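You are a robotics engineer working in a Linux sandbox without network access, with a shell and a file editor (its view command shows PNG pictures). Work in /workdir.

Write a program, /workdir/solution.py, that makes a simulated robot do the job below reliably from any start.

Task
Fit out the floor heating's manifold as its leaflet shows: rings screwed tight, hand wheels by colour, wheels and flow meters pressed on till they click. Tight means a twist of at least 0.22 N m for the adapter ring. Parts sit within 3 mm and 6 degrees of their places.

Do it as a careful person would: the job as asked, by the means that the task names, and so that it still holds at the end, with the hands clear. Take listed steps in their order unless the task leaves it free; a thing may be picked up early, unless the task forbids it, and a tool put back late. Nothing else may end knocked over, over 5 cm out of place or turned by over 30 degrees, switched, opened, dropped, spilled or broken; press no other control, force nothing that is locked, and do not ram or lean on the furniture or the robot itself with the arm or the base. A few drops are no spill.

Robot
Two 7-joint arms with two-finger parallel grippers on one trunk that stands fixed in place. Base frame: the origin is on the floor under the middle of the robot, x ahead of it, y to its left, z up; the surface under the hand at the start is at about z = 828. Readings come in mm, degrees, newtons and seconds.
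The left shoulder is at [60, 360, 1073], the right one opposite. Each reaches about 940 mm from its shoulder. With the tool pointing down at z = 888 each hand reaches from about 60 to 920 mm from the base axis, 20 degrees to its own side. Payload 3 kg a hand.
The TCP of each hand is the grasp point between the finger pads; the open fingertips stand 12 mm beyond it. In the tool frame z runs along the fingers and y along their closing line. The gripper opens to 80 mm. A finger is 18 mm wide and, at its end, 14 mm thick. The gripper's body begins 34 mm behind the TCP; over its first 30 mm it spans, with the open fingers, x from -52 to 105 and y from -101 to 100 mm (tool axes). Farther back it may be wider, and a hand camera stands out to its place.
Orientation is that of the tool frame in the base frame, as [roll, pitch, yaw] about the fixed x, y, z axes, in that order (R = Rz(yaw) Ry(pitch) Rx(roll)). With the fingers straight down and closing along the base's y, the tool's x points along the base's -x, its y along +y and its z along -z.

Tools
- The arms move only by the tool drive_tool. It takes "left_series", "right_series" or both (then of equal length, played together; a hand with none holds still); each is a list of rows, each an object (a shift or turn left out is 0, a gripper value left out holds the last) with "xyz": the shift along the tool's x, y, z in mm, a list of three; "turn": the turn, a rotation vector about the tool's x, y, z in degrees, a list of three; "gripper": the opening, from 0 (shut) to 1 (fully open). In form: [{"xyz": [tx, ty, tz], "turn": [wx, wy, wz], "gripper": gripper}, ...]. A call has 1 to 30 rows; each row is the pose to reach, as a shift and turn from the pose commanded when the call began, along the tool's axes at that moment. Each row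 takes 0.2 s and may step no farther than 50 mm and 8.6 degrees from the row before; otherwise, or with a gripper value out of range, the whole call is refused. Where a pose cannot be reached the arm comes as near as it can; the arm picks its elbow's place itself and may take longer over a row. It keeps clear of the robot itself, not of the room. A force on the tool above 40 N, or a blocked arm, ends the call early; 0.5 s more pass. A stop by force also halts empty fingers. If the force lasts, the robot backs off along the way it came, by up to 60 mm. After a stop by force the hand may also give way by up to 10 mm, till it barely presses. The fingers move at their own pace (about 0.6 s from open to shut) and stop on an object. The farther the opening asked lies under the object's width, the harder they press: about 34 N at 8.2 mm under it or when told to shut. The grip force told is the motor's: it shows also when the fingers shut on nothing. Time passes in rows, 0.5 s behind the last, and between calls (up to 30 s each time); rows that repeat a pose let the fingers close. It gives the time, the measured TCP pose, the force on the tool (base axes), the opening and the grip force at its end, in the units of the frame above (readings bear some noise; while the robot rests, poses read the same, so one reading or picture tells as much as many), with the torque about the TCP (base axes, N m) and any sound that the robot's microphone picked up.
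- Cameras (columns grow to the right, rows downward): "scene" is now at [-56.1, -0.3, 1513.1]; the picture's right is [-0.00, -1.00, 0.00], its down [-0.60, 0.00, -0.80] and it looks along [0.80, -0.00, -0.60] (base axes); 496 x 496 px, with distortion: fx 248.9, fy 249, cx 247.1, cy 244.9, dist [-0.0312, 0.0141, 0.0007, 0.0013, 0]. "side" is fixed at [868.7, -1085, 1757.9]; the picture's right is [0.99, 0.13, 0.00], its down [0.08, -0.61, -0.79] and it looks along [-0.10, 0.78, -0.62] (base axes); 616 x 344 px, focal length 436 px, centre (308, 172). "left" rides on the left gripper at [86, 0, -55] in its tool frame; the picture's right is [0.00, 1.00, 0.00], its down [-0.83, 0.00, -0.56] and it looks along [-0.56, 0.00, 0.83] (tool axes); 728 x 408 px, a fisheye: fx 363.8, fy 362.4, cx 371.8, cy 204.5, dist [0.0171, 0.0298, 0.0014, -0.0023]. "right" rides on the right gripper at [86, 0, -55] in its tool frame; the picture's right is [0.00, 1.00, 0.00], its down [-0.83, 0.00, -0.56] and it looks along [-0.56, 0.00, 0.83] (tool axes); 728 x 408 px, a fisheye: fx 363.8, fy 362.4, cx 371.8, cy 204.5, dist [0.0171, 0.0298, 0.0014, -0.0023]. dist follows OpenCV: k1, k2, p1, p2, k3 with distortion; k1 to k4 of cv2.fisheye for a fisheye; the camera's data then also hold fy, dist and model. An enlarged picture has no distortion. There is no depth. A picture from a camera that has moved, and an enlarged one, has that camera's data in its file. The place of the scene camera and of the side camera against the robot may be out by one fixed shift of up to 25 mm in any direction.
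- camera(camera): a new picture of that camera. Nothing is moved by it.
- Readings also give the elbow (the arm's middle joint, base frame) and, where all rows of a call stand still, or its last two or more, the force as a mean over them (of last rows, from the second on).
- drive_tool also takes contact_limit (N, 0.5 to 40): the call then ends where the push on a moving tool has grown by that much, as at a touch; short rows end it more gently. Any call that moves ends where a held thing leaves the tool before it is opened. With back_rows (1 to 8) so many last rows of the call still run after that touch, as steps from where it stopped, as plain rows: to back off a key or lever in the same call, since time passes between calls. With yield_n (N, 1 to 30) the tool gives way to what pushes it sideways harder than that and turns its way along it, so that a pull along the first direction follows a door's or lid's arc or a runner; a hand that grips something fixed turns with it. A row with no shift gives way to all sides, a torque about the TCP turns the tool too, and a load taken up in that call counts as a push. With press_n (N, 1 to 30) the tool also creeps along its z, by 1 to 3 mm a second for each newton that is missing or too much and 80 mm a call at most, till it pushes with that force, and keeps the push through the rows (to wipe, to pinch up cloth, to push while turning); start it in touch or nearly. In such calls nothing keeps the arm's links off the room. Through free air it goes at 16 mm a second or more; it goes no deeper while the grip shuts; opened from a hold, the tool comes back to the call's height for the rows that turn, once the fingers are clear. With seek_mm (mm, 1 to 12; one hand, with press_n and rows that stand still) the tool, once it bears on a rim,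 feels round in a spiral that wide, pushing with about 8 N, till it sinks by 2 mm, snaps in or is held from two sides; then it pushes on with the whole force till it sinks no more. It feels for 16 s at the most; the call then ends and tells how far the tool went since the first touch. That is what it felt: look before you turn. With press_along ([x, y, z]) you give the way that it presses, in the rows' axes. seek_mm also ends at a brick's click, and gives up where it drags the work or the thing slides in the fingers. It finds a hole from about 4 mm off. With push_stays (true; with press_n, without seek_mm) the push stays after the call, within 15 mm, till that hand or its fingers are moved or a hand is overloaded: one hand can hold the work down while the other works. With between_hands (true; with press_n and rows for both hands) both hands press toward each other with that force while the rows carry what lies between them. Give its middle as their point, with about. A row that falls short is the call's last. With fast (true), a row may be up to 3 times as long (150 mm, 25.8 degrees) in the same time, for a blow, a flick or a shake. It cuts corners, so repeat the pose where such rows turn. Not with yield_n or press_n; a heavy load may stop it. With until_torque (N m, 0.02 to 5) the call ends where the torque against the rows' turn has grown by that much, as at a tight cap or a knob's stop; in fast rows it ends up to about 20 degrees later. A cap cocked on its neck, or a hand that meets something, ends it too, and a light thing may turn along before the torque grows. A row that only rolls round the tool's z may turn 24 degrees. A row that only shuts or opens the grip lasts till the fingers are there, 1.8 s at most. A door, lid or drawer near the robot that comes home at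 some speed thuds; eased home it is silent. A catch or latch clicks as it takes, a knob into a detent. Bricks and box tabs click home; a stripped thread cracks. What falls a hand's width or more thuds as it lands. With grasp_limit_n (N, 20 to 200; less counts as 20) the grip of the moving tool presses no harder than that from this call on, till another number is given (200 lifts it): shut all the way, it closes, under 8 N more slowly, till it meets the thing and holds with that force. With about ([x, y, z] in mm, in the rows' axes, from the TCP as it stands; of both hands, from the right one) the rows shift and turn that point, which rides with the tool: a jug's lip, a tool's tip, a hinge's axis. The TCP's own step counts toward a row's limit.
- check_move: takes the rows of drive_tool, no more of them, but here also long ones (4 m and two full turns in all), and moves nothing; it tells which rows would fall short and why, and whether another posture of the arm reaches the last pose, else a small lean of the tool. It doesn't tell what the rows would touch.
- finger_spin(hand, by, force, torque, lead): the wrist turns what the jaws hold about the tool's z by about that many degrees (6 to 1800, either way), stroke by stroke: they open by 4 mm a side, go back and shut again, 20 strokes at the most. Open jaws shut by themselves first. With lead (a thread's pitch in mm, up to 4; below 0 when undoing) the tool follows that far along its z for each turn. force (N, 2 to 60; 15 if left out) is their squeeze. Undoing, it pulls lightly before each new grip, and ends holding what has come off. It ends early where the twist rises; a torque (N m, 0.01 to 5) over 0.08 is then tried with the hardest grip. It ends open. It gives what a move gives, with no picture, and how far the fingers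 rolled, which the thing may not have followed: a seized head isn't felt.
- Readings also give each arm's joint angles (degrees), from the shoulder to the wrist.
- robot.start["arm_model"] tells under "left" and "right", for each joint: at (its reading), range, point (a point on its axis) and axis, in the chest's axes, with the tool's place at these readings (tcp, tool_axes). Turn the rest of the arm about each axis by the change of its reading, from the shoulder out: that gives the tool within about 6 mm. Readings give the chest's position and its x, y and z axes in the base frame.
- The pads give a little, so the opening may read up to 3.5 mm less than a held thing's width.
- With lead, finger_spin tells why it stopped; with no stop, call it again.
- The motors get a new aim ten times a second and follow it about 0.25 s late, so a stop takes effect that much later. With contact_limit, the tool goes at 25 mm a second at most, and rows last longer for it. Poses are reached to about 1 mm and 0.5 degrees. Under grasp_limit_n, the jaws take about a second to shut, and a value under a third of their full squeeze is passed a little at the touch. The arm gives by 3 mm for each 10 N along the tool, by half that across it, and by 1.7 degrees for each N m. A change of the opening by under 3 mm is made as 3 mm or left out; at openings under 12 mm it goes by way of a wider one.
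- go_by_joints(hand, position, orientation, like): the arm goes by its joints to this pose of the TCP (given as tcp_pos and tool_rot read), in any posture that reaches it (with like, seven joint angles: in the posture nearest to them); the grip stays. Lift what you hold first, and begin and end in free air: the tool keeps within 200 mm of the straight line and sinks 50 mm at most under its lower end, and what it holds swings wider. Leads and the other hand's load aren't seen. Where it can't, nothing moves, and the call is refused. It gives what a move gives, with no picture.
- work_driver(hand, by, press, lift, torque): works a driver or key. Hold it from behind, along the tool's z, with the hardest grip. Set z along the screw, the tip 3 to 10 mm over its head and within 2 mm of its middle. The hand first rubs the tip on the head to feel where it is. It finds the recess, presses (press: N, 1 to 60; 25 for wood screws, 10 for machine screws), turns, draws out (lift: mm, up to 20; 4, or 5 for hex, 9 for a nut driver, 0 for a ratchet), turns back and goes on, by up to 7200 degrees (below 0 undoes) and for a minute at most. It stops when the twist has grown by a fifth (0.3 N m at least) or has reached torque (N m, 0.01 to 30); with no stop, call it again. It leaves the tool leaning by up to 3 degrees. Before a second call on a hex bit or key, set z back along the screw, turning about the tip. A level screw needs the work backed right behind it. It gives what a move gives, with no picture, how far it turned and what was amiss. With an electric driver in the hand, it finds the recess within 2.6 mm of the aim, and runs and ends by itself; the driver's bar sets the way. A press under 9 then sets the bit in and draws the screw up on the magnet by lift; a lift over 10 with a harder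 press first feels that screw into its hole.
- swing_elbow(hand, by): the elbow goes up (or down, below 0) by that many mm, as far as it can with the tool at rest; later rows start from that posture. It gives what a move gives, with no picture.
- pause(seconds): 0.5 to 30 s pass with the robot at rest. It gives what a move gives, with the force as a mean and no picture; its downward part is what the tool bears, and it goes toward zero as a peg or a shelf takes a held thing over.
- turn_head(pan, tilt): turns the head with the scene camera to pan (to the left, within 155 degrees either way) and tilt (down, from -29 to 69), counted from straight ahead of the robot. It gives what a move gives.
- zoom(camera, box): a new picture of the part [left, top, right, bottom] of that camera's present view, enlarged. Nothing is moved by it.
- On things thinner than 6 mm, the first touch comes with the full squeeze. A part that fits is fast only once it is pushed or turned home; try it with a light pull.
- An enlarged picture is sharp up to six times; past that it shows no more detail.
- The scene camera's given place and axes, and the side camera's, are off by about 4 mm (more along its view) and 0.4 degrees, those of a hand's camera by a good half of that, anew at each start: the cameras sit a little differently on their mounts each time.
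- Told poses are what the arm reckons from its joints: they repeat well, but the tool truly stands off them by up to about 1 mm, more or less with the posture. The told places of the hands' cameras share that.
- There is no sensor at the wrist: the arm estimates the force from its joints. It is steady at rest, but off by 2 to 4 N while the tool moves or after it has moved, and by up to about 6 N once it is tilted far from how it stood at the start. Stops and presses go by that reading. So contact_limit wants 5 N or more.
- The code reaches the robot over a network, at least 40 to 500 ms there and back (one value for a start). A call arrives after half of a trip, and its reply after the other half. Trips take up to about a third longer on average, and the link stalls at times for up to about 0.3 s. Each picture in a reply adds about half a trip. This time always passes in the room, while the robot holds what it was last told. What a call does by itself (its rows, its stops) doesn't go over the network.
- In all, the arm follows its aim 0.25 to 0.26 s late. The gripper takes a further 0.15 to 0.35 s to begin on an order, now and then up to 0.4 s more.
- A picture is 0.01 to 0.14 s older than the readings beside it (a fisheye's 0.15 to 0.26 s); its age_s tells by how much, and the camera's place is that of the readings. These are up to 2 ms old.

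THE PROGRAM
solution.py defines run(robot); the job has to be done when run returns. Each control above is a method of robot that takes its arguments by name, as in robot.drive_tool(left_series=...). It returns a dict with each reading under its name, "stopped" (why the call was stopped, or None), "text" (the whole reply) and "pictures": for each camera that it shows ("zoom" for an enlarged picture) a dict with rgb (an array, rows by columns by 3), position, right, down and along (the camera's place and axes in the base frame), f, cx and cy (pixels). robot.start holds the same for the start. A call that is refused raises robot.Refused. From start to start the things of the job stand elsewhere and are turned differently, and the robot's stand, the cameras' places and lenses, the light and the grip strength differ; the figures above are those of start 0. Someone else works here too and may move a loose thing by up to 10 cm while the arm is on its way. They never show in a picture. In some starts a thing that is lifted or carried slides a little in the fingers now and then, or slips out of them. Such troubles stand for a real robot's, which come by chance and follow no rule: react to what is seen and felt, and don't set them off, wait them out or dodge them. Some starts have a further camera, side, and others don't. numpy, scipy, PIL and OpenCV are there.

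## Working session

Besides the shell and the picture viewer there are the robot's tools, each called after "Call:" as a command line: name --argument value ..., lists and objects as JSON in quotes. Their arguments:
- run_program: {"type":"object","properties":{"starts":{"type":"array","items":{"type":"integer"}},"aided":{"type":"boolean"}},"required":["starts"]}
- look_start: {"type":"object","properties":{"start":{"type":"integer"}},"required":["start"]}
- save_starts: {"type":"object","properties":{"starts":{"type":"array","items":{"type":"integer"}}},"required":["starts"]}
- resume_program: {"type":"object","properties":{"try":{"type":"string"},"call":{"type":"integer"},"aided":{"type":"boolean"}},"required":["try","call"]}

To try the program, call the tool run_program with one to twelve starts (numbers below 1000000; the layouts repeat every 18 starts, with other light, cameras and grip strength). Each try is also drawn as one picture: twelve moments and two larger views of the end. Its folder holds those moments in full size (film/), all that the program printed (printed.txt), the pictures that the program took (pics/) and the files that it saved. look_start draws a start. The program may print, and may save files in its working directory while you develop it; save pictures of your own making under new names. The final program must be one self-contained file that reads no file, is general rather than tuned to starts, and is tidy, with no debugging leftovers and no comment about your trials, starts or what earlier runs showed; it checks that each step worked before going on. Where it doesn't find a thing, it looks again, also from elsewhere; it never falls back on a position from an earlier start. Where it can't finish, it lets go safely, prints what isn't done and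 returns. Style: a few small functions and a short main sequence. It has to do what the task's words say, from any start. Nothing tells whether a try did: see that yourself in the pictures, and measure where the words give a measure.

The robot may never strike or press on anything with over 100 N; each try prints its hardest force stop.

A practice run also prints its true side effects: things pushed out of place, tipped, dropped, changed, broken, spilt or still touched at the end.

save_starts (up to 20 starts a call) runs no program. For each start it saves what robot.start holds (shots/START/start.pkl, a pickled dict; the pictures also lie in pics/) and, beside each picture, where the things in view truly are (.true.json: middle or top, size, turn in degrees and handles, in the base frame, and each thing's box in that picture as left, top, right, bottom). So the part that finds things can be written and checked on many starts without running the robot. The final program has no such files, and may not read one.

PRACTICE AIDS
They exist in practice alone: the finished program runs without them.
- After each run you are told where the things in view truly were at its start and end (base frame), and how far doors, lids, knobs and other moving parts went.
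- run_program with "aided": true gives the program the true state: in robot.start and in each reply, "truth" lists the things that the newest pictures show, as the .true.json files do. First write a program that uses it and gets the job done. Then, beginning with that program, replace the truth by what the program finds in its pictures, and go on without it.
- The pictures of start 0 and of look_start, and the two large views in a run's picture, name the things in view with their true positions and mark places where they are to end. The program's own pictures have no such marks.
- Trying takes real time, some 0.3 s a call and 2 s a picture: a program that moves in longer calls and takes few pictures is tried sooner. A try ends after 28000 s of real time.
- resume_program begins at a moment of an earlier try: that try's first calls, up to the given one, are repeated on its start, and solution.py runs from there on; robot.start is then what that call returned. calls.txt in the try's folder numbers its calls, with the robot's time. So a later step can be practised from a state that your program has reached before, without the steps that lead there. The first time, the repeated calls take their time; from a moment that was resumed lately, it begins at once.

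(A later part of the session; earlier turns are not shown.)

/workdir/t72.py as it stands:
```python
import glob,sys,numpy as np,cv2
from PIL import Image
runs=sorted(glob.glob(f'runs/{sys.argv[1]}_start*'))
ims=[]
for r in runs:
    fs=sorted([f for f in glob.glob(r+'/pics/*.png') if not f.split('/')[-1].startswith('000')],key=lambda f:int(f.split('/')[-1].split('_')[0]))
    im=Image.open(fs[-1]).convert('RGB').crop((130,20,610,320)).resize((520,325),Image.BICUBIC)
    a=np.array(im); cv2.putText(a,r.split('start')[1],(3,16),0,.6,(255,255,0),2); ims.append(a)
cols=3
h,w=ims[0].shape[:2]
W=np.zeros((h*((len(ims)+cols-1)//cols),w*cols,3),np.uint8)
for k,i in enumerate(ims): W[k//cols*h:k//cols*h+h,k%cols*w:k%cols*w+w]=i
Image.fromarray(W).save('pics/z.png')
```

View /workdir/pics/z.png

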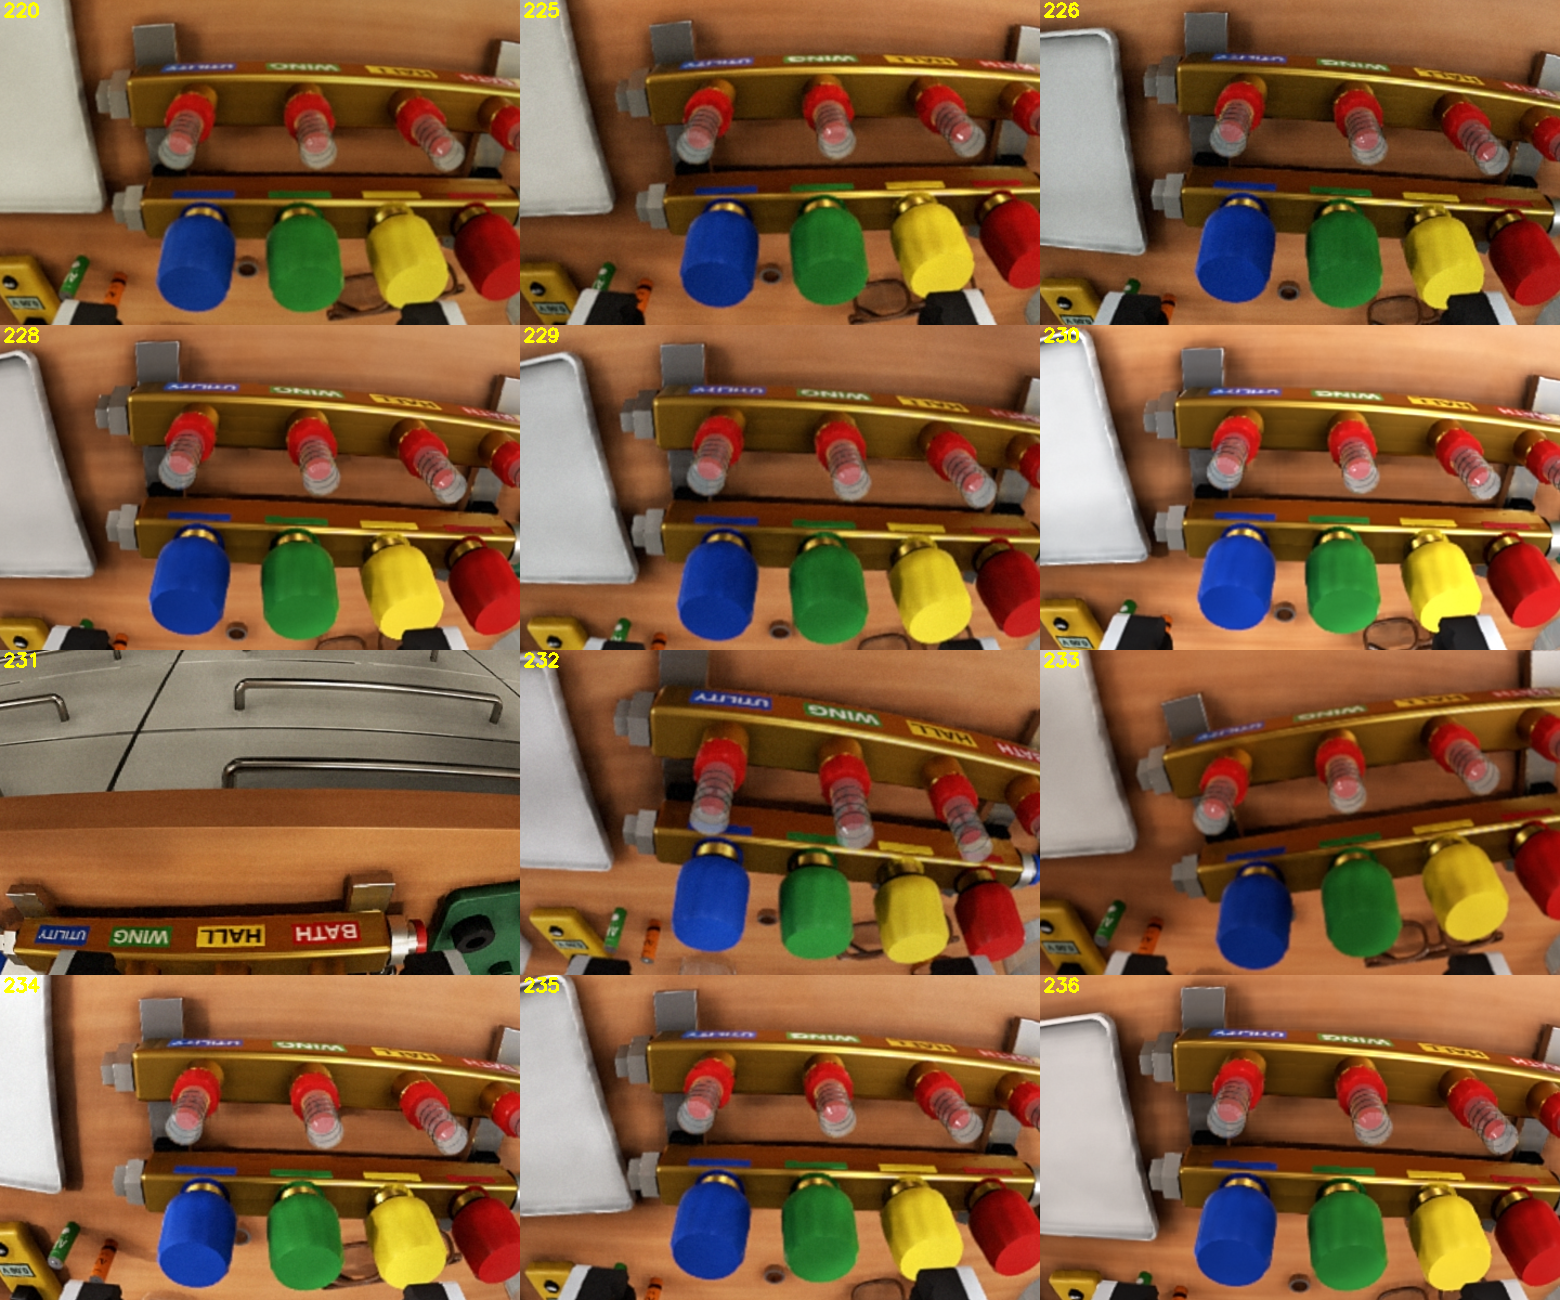

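```bash
cd /workdir && sed -i 's/crop((130,20,610,320)).resize((520,325)/crop((200,50,728,250)).resize((528,200)/' t72.py && python3 t72.py 048
```

```text
(no output)
```

View /workdir/pics/z.png

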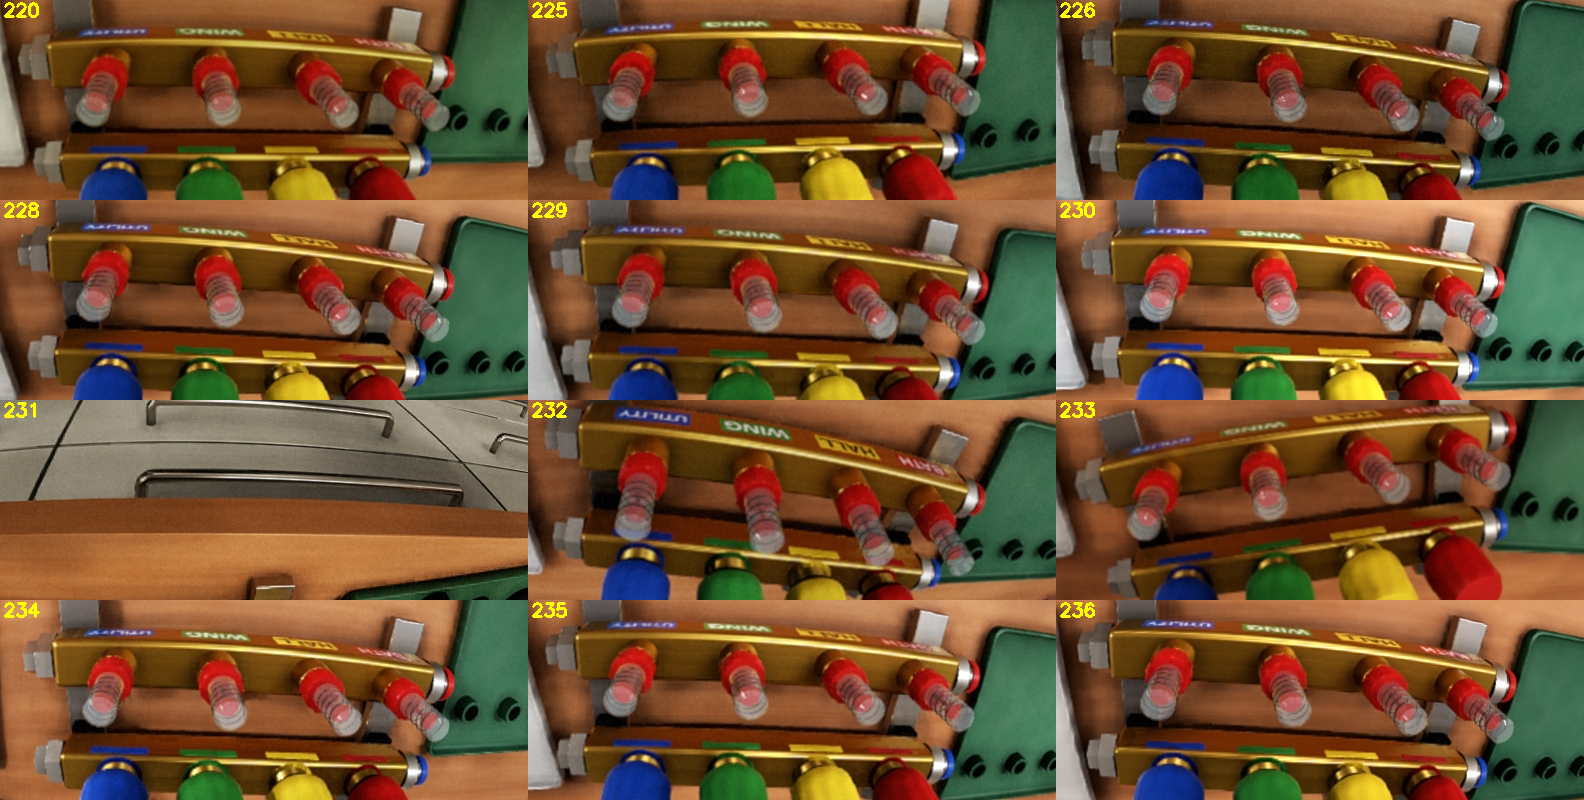

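View /workdir/runs/048_start231/film.png

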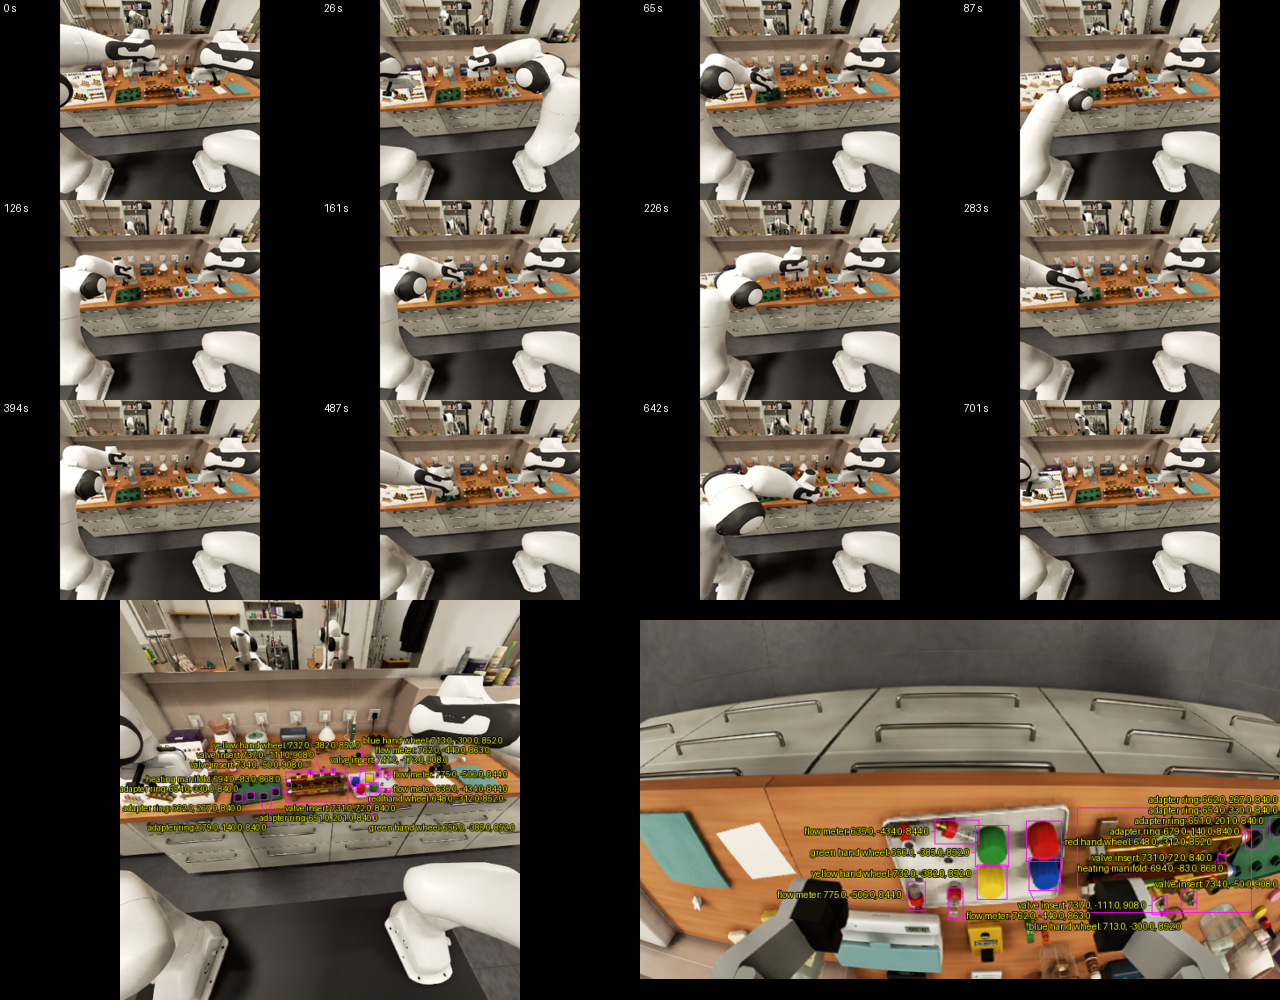

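```bash
cd /workdir && cat src/1_base.py src/3_find.py
```

```text
"""Fit out a floor heating manifold: valve inserts, adapter rings, hand wheels, flow meters.

Lengths are in mm, angles in degrees, places in the robot's base frame.
"""
import itertools
from contextlib import suppress
from dataclasses import dataclass, replace
from functools import lru_cache

import cv2
import numpy as np
from scipy.spatial.transform import Rotation

X, Y, UP = np.eye(3)
FLAT = np.array([1.0, 1.0, 0.0])
COUNTER = 828.0
LEAD = 1.5  # of the rings' thread


class Trouble(Exception):
    """A step did not work out."""


def unit(v):
    return v / (np.linalg.norm(v, axis=-1, keepdims=True) + 1e-12)


def grid(*spans):
    return np.array(list(itertools.product(*(np.linspace(*span) for span in spans))))


def turn(axis, degrees):
    x, y, z = axis
    cross = np.array([[0, -z, y], [z, 0, -x], [-y, x, 0]])
    angle = np.radians(degrees)
    return np.eye(3) + np.sin(angle) * cross + (1 - np.cos(angle)) * cross @ cross


def rotation(vector):
    return Rotation.from_rotvec(vector, degrees=True).as_matrix()


def rotation_vector(matrix):
    return Rotation.from_matrix(matrix).as_rotvec(degrees=True)


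def swing(a, b):
    """The rotation vector of the shortest turn from direction a to direction b."""
    axis = np.cross(a, b)
    sine = np.linalg.norm(axis)
    return (axis / sine if sine > 1e-9 else X) * np.degrees(np.arctan2(sine, a @ b))


def bearing(v):
    return np.degrees(np.arctan2(v[1], v[0]))


def tilt_of(direction):
    return np.degrees(np.arccos(np.clip(direction[2], -1, 1)))


def tool_axes(heading, lean=0.0):
    """Fingers down, tips leaning along the heading; the camera is on the side it comes from."""
    return turn(UP, heading) @ np.diag([-1.0, 1.0, -1.0]) @ turn(Y, -lean)


@dataclass(eq=False)
class Pose:
    """A place and axes: of a hand's TCP, or of a thing's middle on the counter (x away, y left)."""
    origin: np.ndarray
    axes: np.ndarray
    score: float = 0.0

    def place(self, *local):
        return self.origin + self.axes @ np.array(local, float)

    def local(self, point):
        return (point - self.origin) @ self.axes

    def moved(self, matrix, shift):
        return replace(self, origin=matrix @ self.origin + shift, axes=matrix @ self.axes)

    def shifted(self, shift):
        return replace(self, origin=self.origin + shift)

    @property
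    def lean(self):
        return tilt_of(-self.axes[:, 2])

    @property
    def heading(self):
        return bearing(-self.axes[:, 0])

    def resembles(self, other):
        return (np.linalg.norm(self.origin - other.origin) < 12
                and np.linalg.norm(rotation_vector(self.axes.T @ other.axes)) < 18)


# ------------------------------------------------------------------------------- the things

@dataclass(frozen=True)
class Shape:
    """A round thing.

    Bands are (from, to, radius, radius, colour), lines drawn on it (height, radius), and the
    bore is (height, radius, colour). Seals are the heights of black O-rings that tell its ends
    apart. Tilts are those at which it can rest. Grips are the heights down to which the
    fingertips may reach. It slides in by `depth`, and then rests `proud` above its seat.
    """
    name: str
    colour: str
    bands: tuple
    lines: tuple = ()
    bore: tuple = (0, 0, None)
    seals: tuple = ()
    tilts: tuple = (0,)
    grips: tuple = ()
    depth: float = 0.0
    proud: float = 0.0
    clicks: bool = False
    doubt: float = 1.15  # a lower likeness than this is taken for something else

    @property
    def height(self):
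        return self.bands[-1][1]

    @property
    def radius(self):
        return max(max(band[2:4]) for band in self.bands)

    def colours(self, tilt):
        """The bands' colours. One that mirrors looks like the floor as long as it stands."""
        mirrored = self.colour if tilt > 20 else None
        return np.array([mirrored if colour == "mirror" else colour
                         for *_, colour in self.bands], object)

    def heart(self, tilt):
        """The height of the middle of its main colour."""
        return np.mean([band[:2] for band, colour in zip(self.bands, self.colours(tilt))
                        if colour == self.colour])

    def sag(self, tilt):
        """How far it reaches below its foot at a tilt."""
        sine, cosine = np.sin(np.radians(tilt)), np.cos(np.radians(tilt))
        return max(b[2 + end] * sine - b[end] * cosine for b in self.bands for end in (0, 1))

    def radius_at(self, h):
        heights = [v for band in self.bands for v in (band[0], band[1] - 1e-6)]
        return np.interp(h, heights, [r for band in self.bands for r in band[2:4]], -1, -1)


INSERT = Shape("valve insert", "steel",
               ((0, 1.6, 6.6, 7.8, "mirror"), (1.6, 20, 7.8, 7.8, "mirror"),
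                (20, 23, 11.8, 11.8, "steel"), (23, 36, 7.7, 7.7, "steel"),
                (36, 41, 1.5, 1.5, "steel")),
               lines=((5.2, 7.9), (7, 7.9), (12.2, 7.9), (14, 7.9)), seals=(6.1, 13.1),
               tilts=(0, 78.7), grips=(26,), depth=20, doubt=0.85)
RING = Shape("adapter ring", "black", ((0, 16, 17.6, 17.6, "black"),), lines=((0, 13.7),),
             bore=(16, 8.5, None), tilts=(0, 180, 90), grips=(3, 10), depth=10, proud=4)
METER = Shape("flow meter", "red",
              ((0, 15, 6.3, 6.3, "brass"), (15, 29, 12.1, 12.1, "red"), (29, 62.5, 7.9, 7.9, None)),
              lines=((5.9, 6.4), (7.1, 6.4), (36, 7.9), (42, 7.9), (48, 7.9), (54, 7.9)),
              tilts=(0, 97.4), grips=(32, 18), depth=14, clicks=True, proud=1.5, doubt=0.87)
WHEELS = {colour: Shape(colour + " hand wheel", colour,
                        ((0, 35, 21.6, 20.2, colour), (35, 40, 20.2, 18.2, colour)), ((0, 18.2),),
                        tilts=(0, 180, 92.3), grips=(17,), depth=8, clicks=True, proud=1.2)
          for colour in ("red", "yellow", "green", "blue")}
SPIGOT = Shape("spigot", None, ((0, 16, 12.5, 12.5, "brass"),), bore=(16, 8.25, "bore"))
SOCKET = Shape("socket", None, ((0, 16, 12.3, 12.3, "brass"),), ((16, 8.4),), (13.8, 6.95, "bore"))


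@dataclass(eq=False)
class Part:
    """A round thing at a place: the middle of its lower end and the direction to its upper."""
    shape: Shape
    foot: np.ndarray
    axis: np.ndarray
    score: float = 0.0

    def at(self, height):
        return self.foot + height * self.axis

    @property
    def middle(self):
        return self.at(self.shape.height / 2)

    @property
    def tilt(self):
        return tilt_of(self.axis)

    def moved(self, matrix, shift):
        return replace(self, foot=matrix @ self.foot + shift, axis=matrix @ self.axis)

    def seen_from(self, pose):
        return self.moved(pose.axes.T, -pose.origin @ pose.axes)

    def carried_by(self, pose):
        return self.moved(pose.axes, pose.origin)


@dataclass(eq=False)
class Tray(Pose):
    name: str = ""
    HALF, FLOOR, RIM = np.array([99.0, 130.0]), 4.0, 12.5
    CUPS = {"green tray": [(48.3, y, 11.5, 18) for y in (96, 32, -32, -96)],
            "white tray": [(x, y, 10.3, 16) for x, y in
                           ((49.5, -45), (-20.4, -45), (19.6, -98), (-55.3, -98))]}
    REPEATS = ()

    def holds(self, point):
        return bool(np.all(abs(self.local(point)[:2]) < self.HALF))

    def cups(self):
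        return [Part(Shape("cup", None, ((0, top, r, r, None),)), self.place(x, y, 0), UP)
                for x, y, r, top in self.CUPS[self.name]]

    def corners(self, inset=0.0):
        x, y = self.HALF - inset
        return [self.place(a * x, b * y, self.RIM) for a, b in ((1, 1), (1, -1), (-1, -1), (-1, 1))]

    def marks(self, eye):
        corners, edges, spots = self.corners(), [], []
        for a, b in zip(corners, np.roll(corners, -1, 0)):
            out = np.cross(UP, unit(b - a))
            line = np.linspace(a, b, 40)[3:-3]
            if (eye - a) @ out > 0.35 * (eye - a) @ UP:
                line = line - 3.5 * out - (self.RIM - 2) * UP
            edges += [[*point, *unit(b - a)] for point in line]
            spots += [[*point + off * out, weight / 28] for point in line[2::5] for off, weight in
                      ((-45, 0.3), (-12, 0.3), (-2.5, 0.4), (2.5, -0.6), (9, -0.4))]
        return Marks(np.array(edges), {self.name: np.array(spots)})


@dataclass(eq=False)
class Manifold(Pose):
    """Stations count from left to right; `fitted` lists (shape, station) of what is on it."""
    fitted: tuple = ()
    name = "manifold"
    ACROSS = (93.0, 31.0, -31.0, -93.0)
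    BACK, FRONT = 42.0, -36.2
    REPEATS = (-62.0, 62.0)  # shifted sideways by these, it looks much the same

    def seat(self, shape, station):
        """A part as it sits when it is home."""
        x, z = {SPIGOT: (self.BACK, 64), INSERT: (self.BACK, 60), RING: (self.BACK, 72),
                SOCKET: (self.FRONT, 48), METER: (self.FRONT, 49)}.get(shape, (self.BACK, 79))
        return Part(shape, self.place(x, self.ACROSS[station], z), UP)

    def parts(self):
        own = itertools.product((SPIGOT, SOCKET), range(4))
        return [self.seat(shape, station) for shape, station in (*own, *self.fitted)]

    def marks(self, eye):
        marks = marks_of(self.parts(), eye)
        bars = np.array([[*self.place(x, sign * y, z), weight / 20]
                         for x, z in ((self.FRONT, 46), (self.BACK, 59)) for sign in (-1, 1)
                         for y, weight in ((62, 0.5), (114, 1), (142, -1), (165, -1))])
        marks.spots["brass"] = np.vstack([marks.spots.get("brass", bars[:0]), bars])
        return marks


def refit_stand(view, stand, span=6.0):
    marks = stand.marks(view.eye)
    matrix, shift, score = fit(view, marks, stand.origin, [span * X, span * Y], [span * UP / 2.4])
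    return replace(stand.moved(matrix, shift), score=score)


def likeliest(things):
    return max(things, key=lambda thing: thing.score)


def find_stand(view, guess, reach):
    """Look for the manifold or a tray within reach of a guess."""
    moves = scan(view, guess.marks(view.eye), guess.origin, reach, 6, np.arange(-24, 25, 4), 3)
    best = likeliest([refit_stand(view, guess, 9),
                      *(refit_stand(view, guess.moved(*move), 9) for move in moves)])
    alike = [refit_stand(view, best.shifted(y * best.axes[:, 1]), 9) for y in guess.REPEATS]
    return refit_stand(view, likeliest([best, *alike]), 3)


def resting(shape, view, point, tilt, heading, floor_at):
    """The part at rest whose heart is seen where the point is."""
    axis = turn(UP, heading) @ turn(Y, tilt) @ UP
    heart = point
    for _ in range(2):
        z = floor_at(heart) + shape.sag(tilt) + shape.heart(tilt) * axis[2]
        heart = view.eye + (point - view.eye) * (z - view.eye[2]) / (point - view.eye)[2]
    return Part(shape, heart - shape.heart(tilt) * axis, axis)


def refit_part(view, part, span=4.0, screens=(), finest=0.15):
    turns = [] if abs(part.axis[2]) > 0.9 else [2.5 * span * UP]
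    return fit_part(view, part, [span * X, span * Y], turns, screens, finest=finest)


def refit_held(view, part, closing):
    """A part between the jaws, by its edges. It has slid along only if that suits much better."""
    still, *slid = (fit_part(view, replace(part, foot=part.at(h)), [1.5 * part.axis], plain=True)
                    for h in (0, -12, -9, -6, -4, 4, 7))
    if likeliest(slid).score > still.score + 0.12:
        part = likeliest(slid)
    ray = unit(part.middle - view.eye)
    return fit_part(view, part, [2.5 * ray, 4 * np.cross(closing, ray)], [7 * closing],
                    plain=True, stiffness=0.15)


def recognise(view, shape, point, floor_at, screens, tilts):
    """The way of resting in which a part at this point of the picture suits it best."""
    best, slender = None, shape.height > 3 * shape.radius
    for tilt in tilts:
        lying = 0 < tilt < 180
        if lying and best and best.score > shape.doubt + 0.5:
            break
        guesses = [resting(shape, view, point, tilt, heading, floor_at)
                   for heading in (range(0, 360, 24) if lying else (0,))]
        rough = [fit_part(view, guess, [9 * X, 9 * Y], screens=screens, finest=1.5)
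                 for guess in guesses]
        for guess in sorted(rough, key=lambda part: -part.score)[:3 if slender else None]:
            part = refit_part(view, guess, 6, screens, 1)
            heart = part.at(shape.heart(tilt))
            part = resting(shape, view, heart, tilt, bearing(part.axis), floor_at)
            part = refit_part(view, part, 2, screens)
            if best is None or part.score > best.score + 0.15 * (tilt not in shape.tilts):
                best = part
    return best


def glimpses(view, shape, centre, reach):
    """Points within reach of a centre at which the colours suggest a part, the likeliest first."""
    guess = Part(shape, centre, UP)
    moves = scan(view, marks_of([guess], view.eye), centre, reach, 4, most=20)
    return [guess.at(shape.heart(0)) + shift for _, shift in moves]


def pad_marks(hand, width):
    """The black pads on the grey fingers, as the hand's camera sees them."""
    edges, spots = [], []
    for sign in (-1, 1):
        def at(outward, along):
            return hand.place(9, sign * (width / 2 + outward), along)

        for a, b in ((at(1, 9.3), at(8, 9.3)), (at(9.05, 8), at(9.05, -5)),
                     (at(14.2, 8), at(14.2, -5)), (at(7.5, -6.5), at(0.3, -13.6))):
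            edges += [[*point, *unit(b - a)] for point in np.linspace(a, b, 12)]
        spots += [[*at(outward, along), weight / 12] for along in (-3, 2, 7)
                  for outward, weight in ((2, 1), (7, 1), (11.6, -2))]
    return Marks(np.array(edges), {"pad": np.array(spots)})


def camera_fix(picture, hand, width):
    """How far a hand's camera is off its told place, by its view of the pads; and the likeness."""
    view, fits = View(picture), []
    ray = unit(hand.origin - view.eye)
    axes = np.array([*cross_axes(ray, hand.axes[:, 2]), ray])
    for start in grid((-3, 3, 2), (-3, 3, 2), (-4, 4, 2)) @ axes:
        _, shift, score = fit(view, pad_marks(hand.shifted(start), width), hand.origin, 4 * axes,
                              finest=0.04)
        fits.append((-view.axes @ (start + shift), score))
    return max(fits, key=lambda found: found[1])


def wood_ends(view, start, direction, length):
    """How far the bare counter is seen to go on from a point."""
    points = start + np.arange(length)[:, None] * direction
    other = (view.sample("wood", points[None])[0] < 0.4) & view.shows(points)
    solid = np.convolve(other, np.ones(10), "valid") > 9.5
    return solid.argmax() if solid.any() else length


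def find_leaflet(view, tray):
    """The nearest corner of the foot of the leaflet's easel, which stands left of a tray."""
    rows, side = np.arange(-40, 41, 10), Tray.HALF[1] + 4
    gaps = [side + wood_ends(view, tray.place(x, side, 0), tray.axes[:, 1], 150) for x in rows]
    slope = np.clip(np.median(np.subtract(gaps[4:], gaps[:-4])) / 40, -0.25, 0.25)
    edge = Pose(tray.place(0, np.median(gaps), 0), turn(UP, np.degrees(slope)) @ tray.axes)
    line = np.array([edge.place(x, 8, 0) for x in range(-165, 165)])
    hidden = 1 - view.sample("free", line[None])[0]
    other = 0.5 - view.sample("wood", line[None])[0] - 0.5 * hidden
    fits = np.convolve(other, np.r_[[-3] * 12, [1] * 192, [-3] * 12], "valid")
    return replace(edge, origin=line[fits.argmax() + 12] - 8 * edge.axes[:, 1])


def collar_colours(view, manifold):
    """The colour that is marked round each spigot."""
    rim = [r * turn(UP, angle) @ X for angle in range(0, 360, 10) for r in (14, 16)]
    spigots = [manifold.seat(SPIGOT, station) for station in range(4)]
    collars = np.array([spigot.at(-5) + rim for spigot in spigots])
    seen = [unhidden(points, view.eye, spigots) for points in collars]
    shares = {colour: (view.sample(colour, collars) * seen).sum(1) for colour in WHEELS}
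    return max(itertools.permutations(WHEELS),
               key=lambda order: sum(shares[colour][k] for k, colour in enumerate(order)))
```

```bash
cd /workdir && cat src/5_plan.py
```

```text
# --------------------------------------------------------------------------------- planning

PAD = ((0, -6), (0, 12), (14.5, 12), (14.5, -6))  # outlines: outward from the jaw, along the tool
FINGER = ((0, -6), (14.5, -2), (27, -22), (27, -36), (8, -36))
TOP, MARGIN = 7, 8  # columns of a block
TOO_DEAR = 50.0
STEEPEST = 60.0  # lean of a hand
HOVER = 65.0  # from this high over its goal the hand comes straight down
BEHIND = {  # room that is left to other things: from how far back, how far to the left, how high
    "manifold": [(100, 200, 50), (185, 200, 260)],
    "green tray": [(154, 55, 260), (139, 300, 25), (224, 300, 260)],
    "white tray": [(117, 190, 35), (147, 190, 60), (199, 190, 260)]}


@lru_cache(maxsize=200)
def hand_balls(width):
    """Balls (x, y, z, radius) in the tool's frame that cover the hand and its camera."""
    finger = np.vstack([grid((-9.5, 9.5, 5), (0, 14.5, 4), (12, 12, 1)),
                        grid((-9.5, 9.5, 2), (0, 14.5, 2), (-2, 5, 2)),
                        grid((-9.5, 9.5, 2), (21, 21, 1), (-12, -12, 1)),
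                        grid((-9.5, 9.5, 2), (27, 27, 1), (-22, -22, 1))]) + width / 2 * Y
    points = np.vstack([finger, finger * [1, -1, 1],
                        grid((-20, 20, 4), (-101, 101, 15), (-34, -34, 1)),
                        grid((-32, 32, 2), (-101, 101, 9), (-100, -60, 2)),
                        grid((-52, -52, 1), (-30, 30, 6), (-83, -47, 2))])
    return np.vstack([np.column_stack([points, np.zeros(len(points))]),
                      [[92, 0, -66, 21], [55, 0, -80, 20], [0, 0, -130, 46], [0, 0, -190, 48]]])


def part_balls(part, count=8):
    heights = np.linspace(0, part.shape.height - 1e-3, count)
    return np.array([[*part.at(h), part.shape.radius_at(h)] for h in heights])


def carried(balls, pose):
    return np.column_stack([balls[:, :3] @ pose.axes.T + pose.origin, balls[:, 3]])


def block(centre, along, half, top, radius=0.0, margin=6.0, slope=0.0):
    """An upright box with rounded corners, of which a margin should stay free."""
    return [*centre[:2], *unit(along * FLAT + 1e-9 * X)[:2], *half, radius, top, margin, slope]


def box(stand, xs, ys, height, margin=6.0, slope=0.0):
    return block(stand.place(np.mean(xs), np.mean(ys), 0), stand.axes[:, 0],
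                 (np.ptp(xs) / 2, np.ptp(ys) / 2), COUNTER + height, 0.0, margin, slope)


def part_blocks(part):
    sine, blocks = np.linalg.norm(part.axis[:2]), []
    for low, high, r0, r1, _ in part.shape.bands:
        radius = max(r0, r1)
        top = max(part.at(low)[2], part.at(high)[2]) + radius * sine
        blocks.append(block(part.at((low + high) / 2), part.axis,
                            ((high - low) / 2 * sine, radius * sine), top, radius * (1 - sine)))
    return blocks


def tray_blocks(tray):
    x, y = tray.HALF
    rims = [box(tray, (s * x, s * (x - 4)), (-y, y), tray.RIM, 3) for s in (-1, 1)]
    rims += [box(tray, (-x, x), (s * y, s * (y - 4)), tray.RIM, 3) for s in (-1, 1)]
    return [box(tray, (-x, x), (-y, y), tray.FLOOR, 2), *rims,
            *(blocks for cup in tray.cups() for blocks in part_blocks(cup))]


def blocks_behind(stand):
    return [box(stand, (near, 500), (-195, left), height, 12)
            for near, left, height in BEHIND[stand.name]]


def manifold_blocks(manifold):
    bars = [box(manifold, (x - half, x + half), (-end, end), height + half)
            for x, height in ((manifold.FRONT, 31), (manifold.BACK, 43))
            for half, end in ((17, 148), (12, 163))]
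    feet = [box(manifold, (-78, 78), (side * 110, side * 140), 7) for side in (-1, 1)]
    return [*bars, *feet, box(manifold, (-53, 59), (-140, 140), 8),
            *(blocks for part in manifold.parts() for blocks in part_blocks(part))]


def leaflet_blocks(corner):
    return [box(corner, (0, 152), (0, 400), 255, 16, 1.7), box(corner, (0, 192), (0, 400), 5),
            box(corner, (152, 192), (50, 400), 120, 16)]


def gaps(balls, blocks):
    """How far each ball is from each block."""
    x, y, dx, dy, long, wide, radius, top, _, slope = blocks.T
    x, y = balls[:, :1] - x, balls[:, 1:2] - y
    along, across = x * dx + y * dy, abs(y * dx - x * dy) - wide
    over = (balls[:, 2:3] - top + slope * np.maximum(long - along, 0)) / np.hypot(1, slope)
    return apart(apart(abs(along) - long, across) - radius, over) - balls[:, 3:]


def apart(a, b):
    return np.where((a > 0) & (b > 0), np.hypot(a, b), np.maximum(a, b))


def crowding(balls, blocks):
    """The cost of coming as near to the blocks as the balls do."""
    blocks = blocks[blocks[:, TOP] + 2 * blocks[:, MARGIN] > (balls[:, 2] - balls[:, 3]).min()]
    lack = np.maximum(1 - gaps(balls, blocks).min(0) / blocks[:, MARGIN], 0)
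    return float(np.sum(6 * lack ** 2 + 4 * lack ** 4 + 30 * np.maximum(lack - 1, 0)))


@dataclass(eq=False)
class Option:
    """A pose of the hand, with the width of what it grips and how much wider the jaws open."""
    pose: Pose
    cost: float = 0.0
    span: float = 0.0
    slack: float = 0.0
    held: Part = None

    @property
    def opening(self):
        return self.span + self.slack


def awkwardness(arm, pose):
    """Upright hands are liked best, with the camera towards the robot."""
    outward = unit((pose.origin - arm.chain.shoulder) * FLAT + 400 * X)
    missed = sum(pose.resembles(miss) for miss in arm.misses)
    return (pose.lean / 30) ** 2 + 0.5 * (1 + pose.axes[:, 0] @ outward) + 8 * missed


def strain(arm, pose, blocks):
    """The cost of the arm's posture at a pose."""
    chain = arm.chain
    if np.linalg.norm(pose.place(0, 0, -207) - chain.shoulder) > 810:
        return np.inf
    leg = chain.leg(arm.park, pose, arm.park_joints, stride=4)
    track = leg and chain.track([pose, pose.shifted(HOVER * UP)], leg[1][-1])
    if not track:
        return np.inf
    room = np.minimum(track - chain.low, chain.high - track).min(0)
    return 4 * np.sum(np.maximum(1 - room / 16, 0) ** 2) + crowding(chain.wrist(track[0]), blocks)


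def catches(option, blocks):
    """Whether anything but the part and what bears it is between the fingertips."""
    if not option.held:
        return False
    core = carried(part_balls(option.held, 20) * [1, 1, 1, 0], option.pose)
    others = blocks[gaps(core, blocks).min(0) > -1]
    swept = grid((-9, 9, 5), (-option.opening / 2, option.opening / 2, 21), (7, 12, 2), (0, 0, 1))
    return gaps(carried(swept, option.pose), others).min() < -0.3


def cheapest(arm, options, blocks, limit=TOO_DEAR):
    """The option that suits the arm and the room best, with its whole cost; or None."""
    rated = [replace(option, cost=option.cost + awkwardness(arm, option.pose))
             for option in options if option.cost < limit and option.pose.lean < STEEPEST]
    best = None
    for option in sorted(rated, key=lambda option: option.cost):
        if option.cost < limit:
            option.cost += crowding(carried(hand_balls(option.opening), option.pose), blocks)
        if option.cost < limit:
            option.cost += strain(arm, option.pose, blocks) + 20 * catches(option, blocks)
        if option.cost < limit:
            best, limit = option, option.cost
    return best


def slanted_grasps(part):
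    """Grasps from the part's upper end, after which it can be set down upright."""
    frame, options = rotation(swing(UP, part.axis)), []
    for spin, slant in itertools.product(range(0, 360, 12), (0, 12, 24, 36, 45, 51, -24, -45, -51)):
        axes = frame @ tool_axes(bearing(part.axis) + spin, slant)
        if abs(axes[2, 1]) > 0.25 or axes[2, 2] > -0.6:
            continue
        for tips, bite in itertools.product(part.shape.grips, (9, 6.5) if part.tilt > 30 else (0,)):
            span = 2 * part.shape.radius_at(tips + 4)
            lift = unit(UP - part.axis[2] * part.axis) * (part.tilt > 30)
            origin = (part.at(tips + pad_reach(-part.axis @ axes))
                      + lift * (pad_reach(-lift @ axes) - bite))
            pose = Pose(origin, axes)
            cost = 3 * part.shape.grips.index(tips) + (bite == 6.5)
            options += [Option(pose, cost + dear, span, slack, part.seen_from(pose))
                        for slack, dear in ((16, 0), (8, 2))]
    return options


def pad_reach(direction):
    """How far the pads extend from the TCP in a direction of the tool's frame."""
    return 9 * abs(direction[0]) + max(12 * direction[2], -6 * direction[2])


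def pinches(part):
    """Grasps from above, however skew, with which a fallen part can be moved and turned.

    One that stands on its head is taken aslant, so that it can be laid on its side.
    """
    height, side, options = part.shape.height, cross_axes(part.axis, UP)[0], []
    rays = np.array([turn(part.axis, angle) @ side for angle in range(0, 360, 15)])
    skin = np.vstack([ball[:3] + ball[3] * rays for ball in part_balls(part, 40)])
    leans = (-57, -51, 2) if part.tilt > 150 else (-50, 50, 5)
    for yaw, lean, tip in grid((0, 345, 24), leans, (-14, 14, 3)):
        heading = bearing(part.axis) + yaw
        axes = turn(turn(UP, heading) @ X, tip) @ tool_axes(heading, lean)
        lowest = pad_reach(-axes[2]) + 3 * axes[2, 2]
        for h, bite in grid((8, height - 8, round(height / 11)), (4, 9, 3)):
            pose = Pose(part.at(h) - 3 * axes[:, 2] + (lowest - bite) * UP, axes)
            x, y, _ = pose.local(skin).T
            between_pads, amid_pads = y[abs(x) < 9.5], y[abs(x) < 5]
            if len(amid_pads):
                span = np.ptp(between_pads)
                pose = pose.shifted((between_pads.min() + span / 2) * axes[:, 1])
                cost = ((9 - bite) ** 2 / 5 + span - np.ptp(amid_pads) + abs(h - height / 2) / 12
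                        + 3 * abs(axes[:, 1] @ part.axis))
                options += [Option(pose, cost + dear, round(span), slack, part.seen_from(pose))
                            for slack, dear in ((14, 0), (7, 2))]
    return options


def placements(grasp, target):
    """The poses at which what a grasp holds is at the target."""
    aligned = rotation(swing(grasp.held.axis, target.axis))
    turned = [turn(target.axis, spin) @ aligned for spin in range(0, 360, 10)]
    return [replace(grasp, pose=Pose(target.foot - axes @ grasp.held.foot, axes), cost=0, slack=10)
            for axes in turned]


def ring_grips(arm, ring, blocks):
    """Grips on a ring, each with the cost of turning the hand by 45 degrees either way."""
    point, options = ring.at(RING.proud + 14.5), []
    for heading, lean in itertools.product((-20, 0, 20), range(0, 31, 5)):
        middle, *ends = (Option(Pose(point, tool_axes(heading + turned, lean)), lean / 10, 35, 11)
                         for turned in (0, -45, 45))
        ends = [cheapest(arm, [end], blocks) for end in ends]
        if all(ends):
            options.append(replace(middle, cost=max(end.cost for end in ends)))
    return options


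def hooks(manifold):
    """Poses with the open fingers behind the manifold's front bar."""
    heading = bearing(manifold.axes[:, 0])
    return [Option(Pose(manifold.place(Manifold.FRONT + 38, 0, z), tool_axes(heading, lean)),
                   (z - 40) / 4, Arm.OPEN) for z in (40, 44, 48) for lean in (0, 7, 14)]


def viewpoints(point, distance, heading=0.0):
    """Poses from which the camera has a point in the middle of its free view."""
    options = []
    for turned, lean, farther in itertools.product((0, -20, 20, -45, 45), (0, 12, 24), (0, 40, 90)):
        axes, far = tool_axes(heading + turned, lean), distance + farther
        cost = (turned / 15) ** 2 + (lean / 15) ** 2 + farther / 20
        options.append(Option(Pose(point - axes @ [-0.2 * far, 0, far], axes), cost, Arm.OPEN))
    return options


def detours(arm, goal):
    """Ever more roundabout ways to a pose, as lists of stops."""
    def aloft(pose):
        inward = unit((arm.chain.shoulder - pose.origin) * FLAT)
        return pose.shifted(back * inward - right * Y + max(height - pose.origin[2], 0) * UP)

    for height, back, right in ((0, 0, 0), (1020, 0, 0), (1020, 50, 0), (1000, 0, 70),
                                (1060, 120, 0), (1060, 50, 120), (1110, 50, 0), (1110, 200, 80)):
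        start, end = aloft(arm.pose), aloft(goal)
        yield [start, end, goal]
        yield [start, Pose(end.origin, start.axes), end, goal]
        yield [start, Pose(start.origin, end.axes), end, goal]
    home = arm.park
    yield [start, Pose(home.origin, start.axes), home, Pose(home.origin, end.axes), end, goal]


def way_through(arm, stops):
    poses, track = [arm.pose], [arm.joints]
    for stop in stops:
        if not np.allclose(stop.place(50, 50, 0), poses[-1].place(50, 50, 0), atol=0.2):
            leg = arm.chain.leg(poses[-1], stop, track[-1])
            if leg is None:
                return None
            poses, track = poses + leg[0], track + leg[1]
    return poses, track


def free_way(arm, goal, blocks):
    """Poses that lead to the goal and keep off each block, or no nearer to it than its ends."""
    balls = hand_balls(arm.width)
    if arm.held:
        balls = np.vstack([balls, part_balls(arm.held)])
    best, least = None, 0.7
    for way in filter(None, (way_through(arm, stops) for stops in detours(arm, goal))):
        room = np.array([gaps(np.vstack([carried(balls, pose), arm.chain.wrist(joints)]), blocks)
                         for pose, joints in zip(*way)]).min(1)
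        wanted = np.minimum(room[[0, -1]].min(0), 25)
        lack = np.max((wanted - room.min(0)) / np.maximum(wanted, 5))
        if lack < least:
            best, least = way[0], lack
        if lack < 0.1:
            break
    if best is None:
        raise Trouble(f"there is no free way for the {arm.side} hand")
    return best
```

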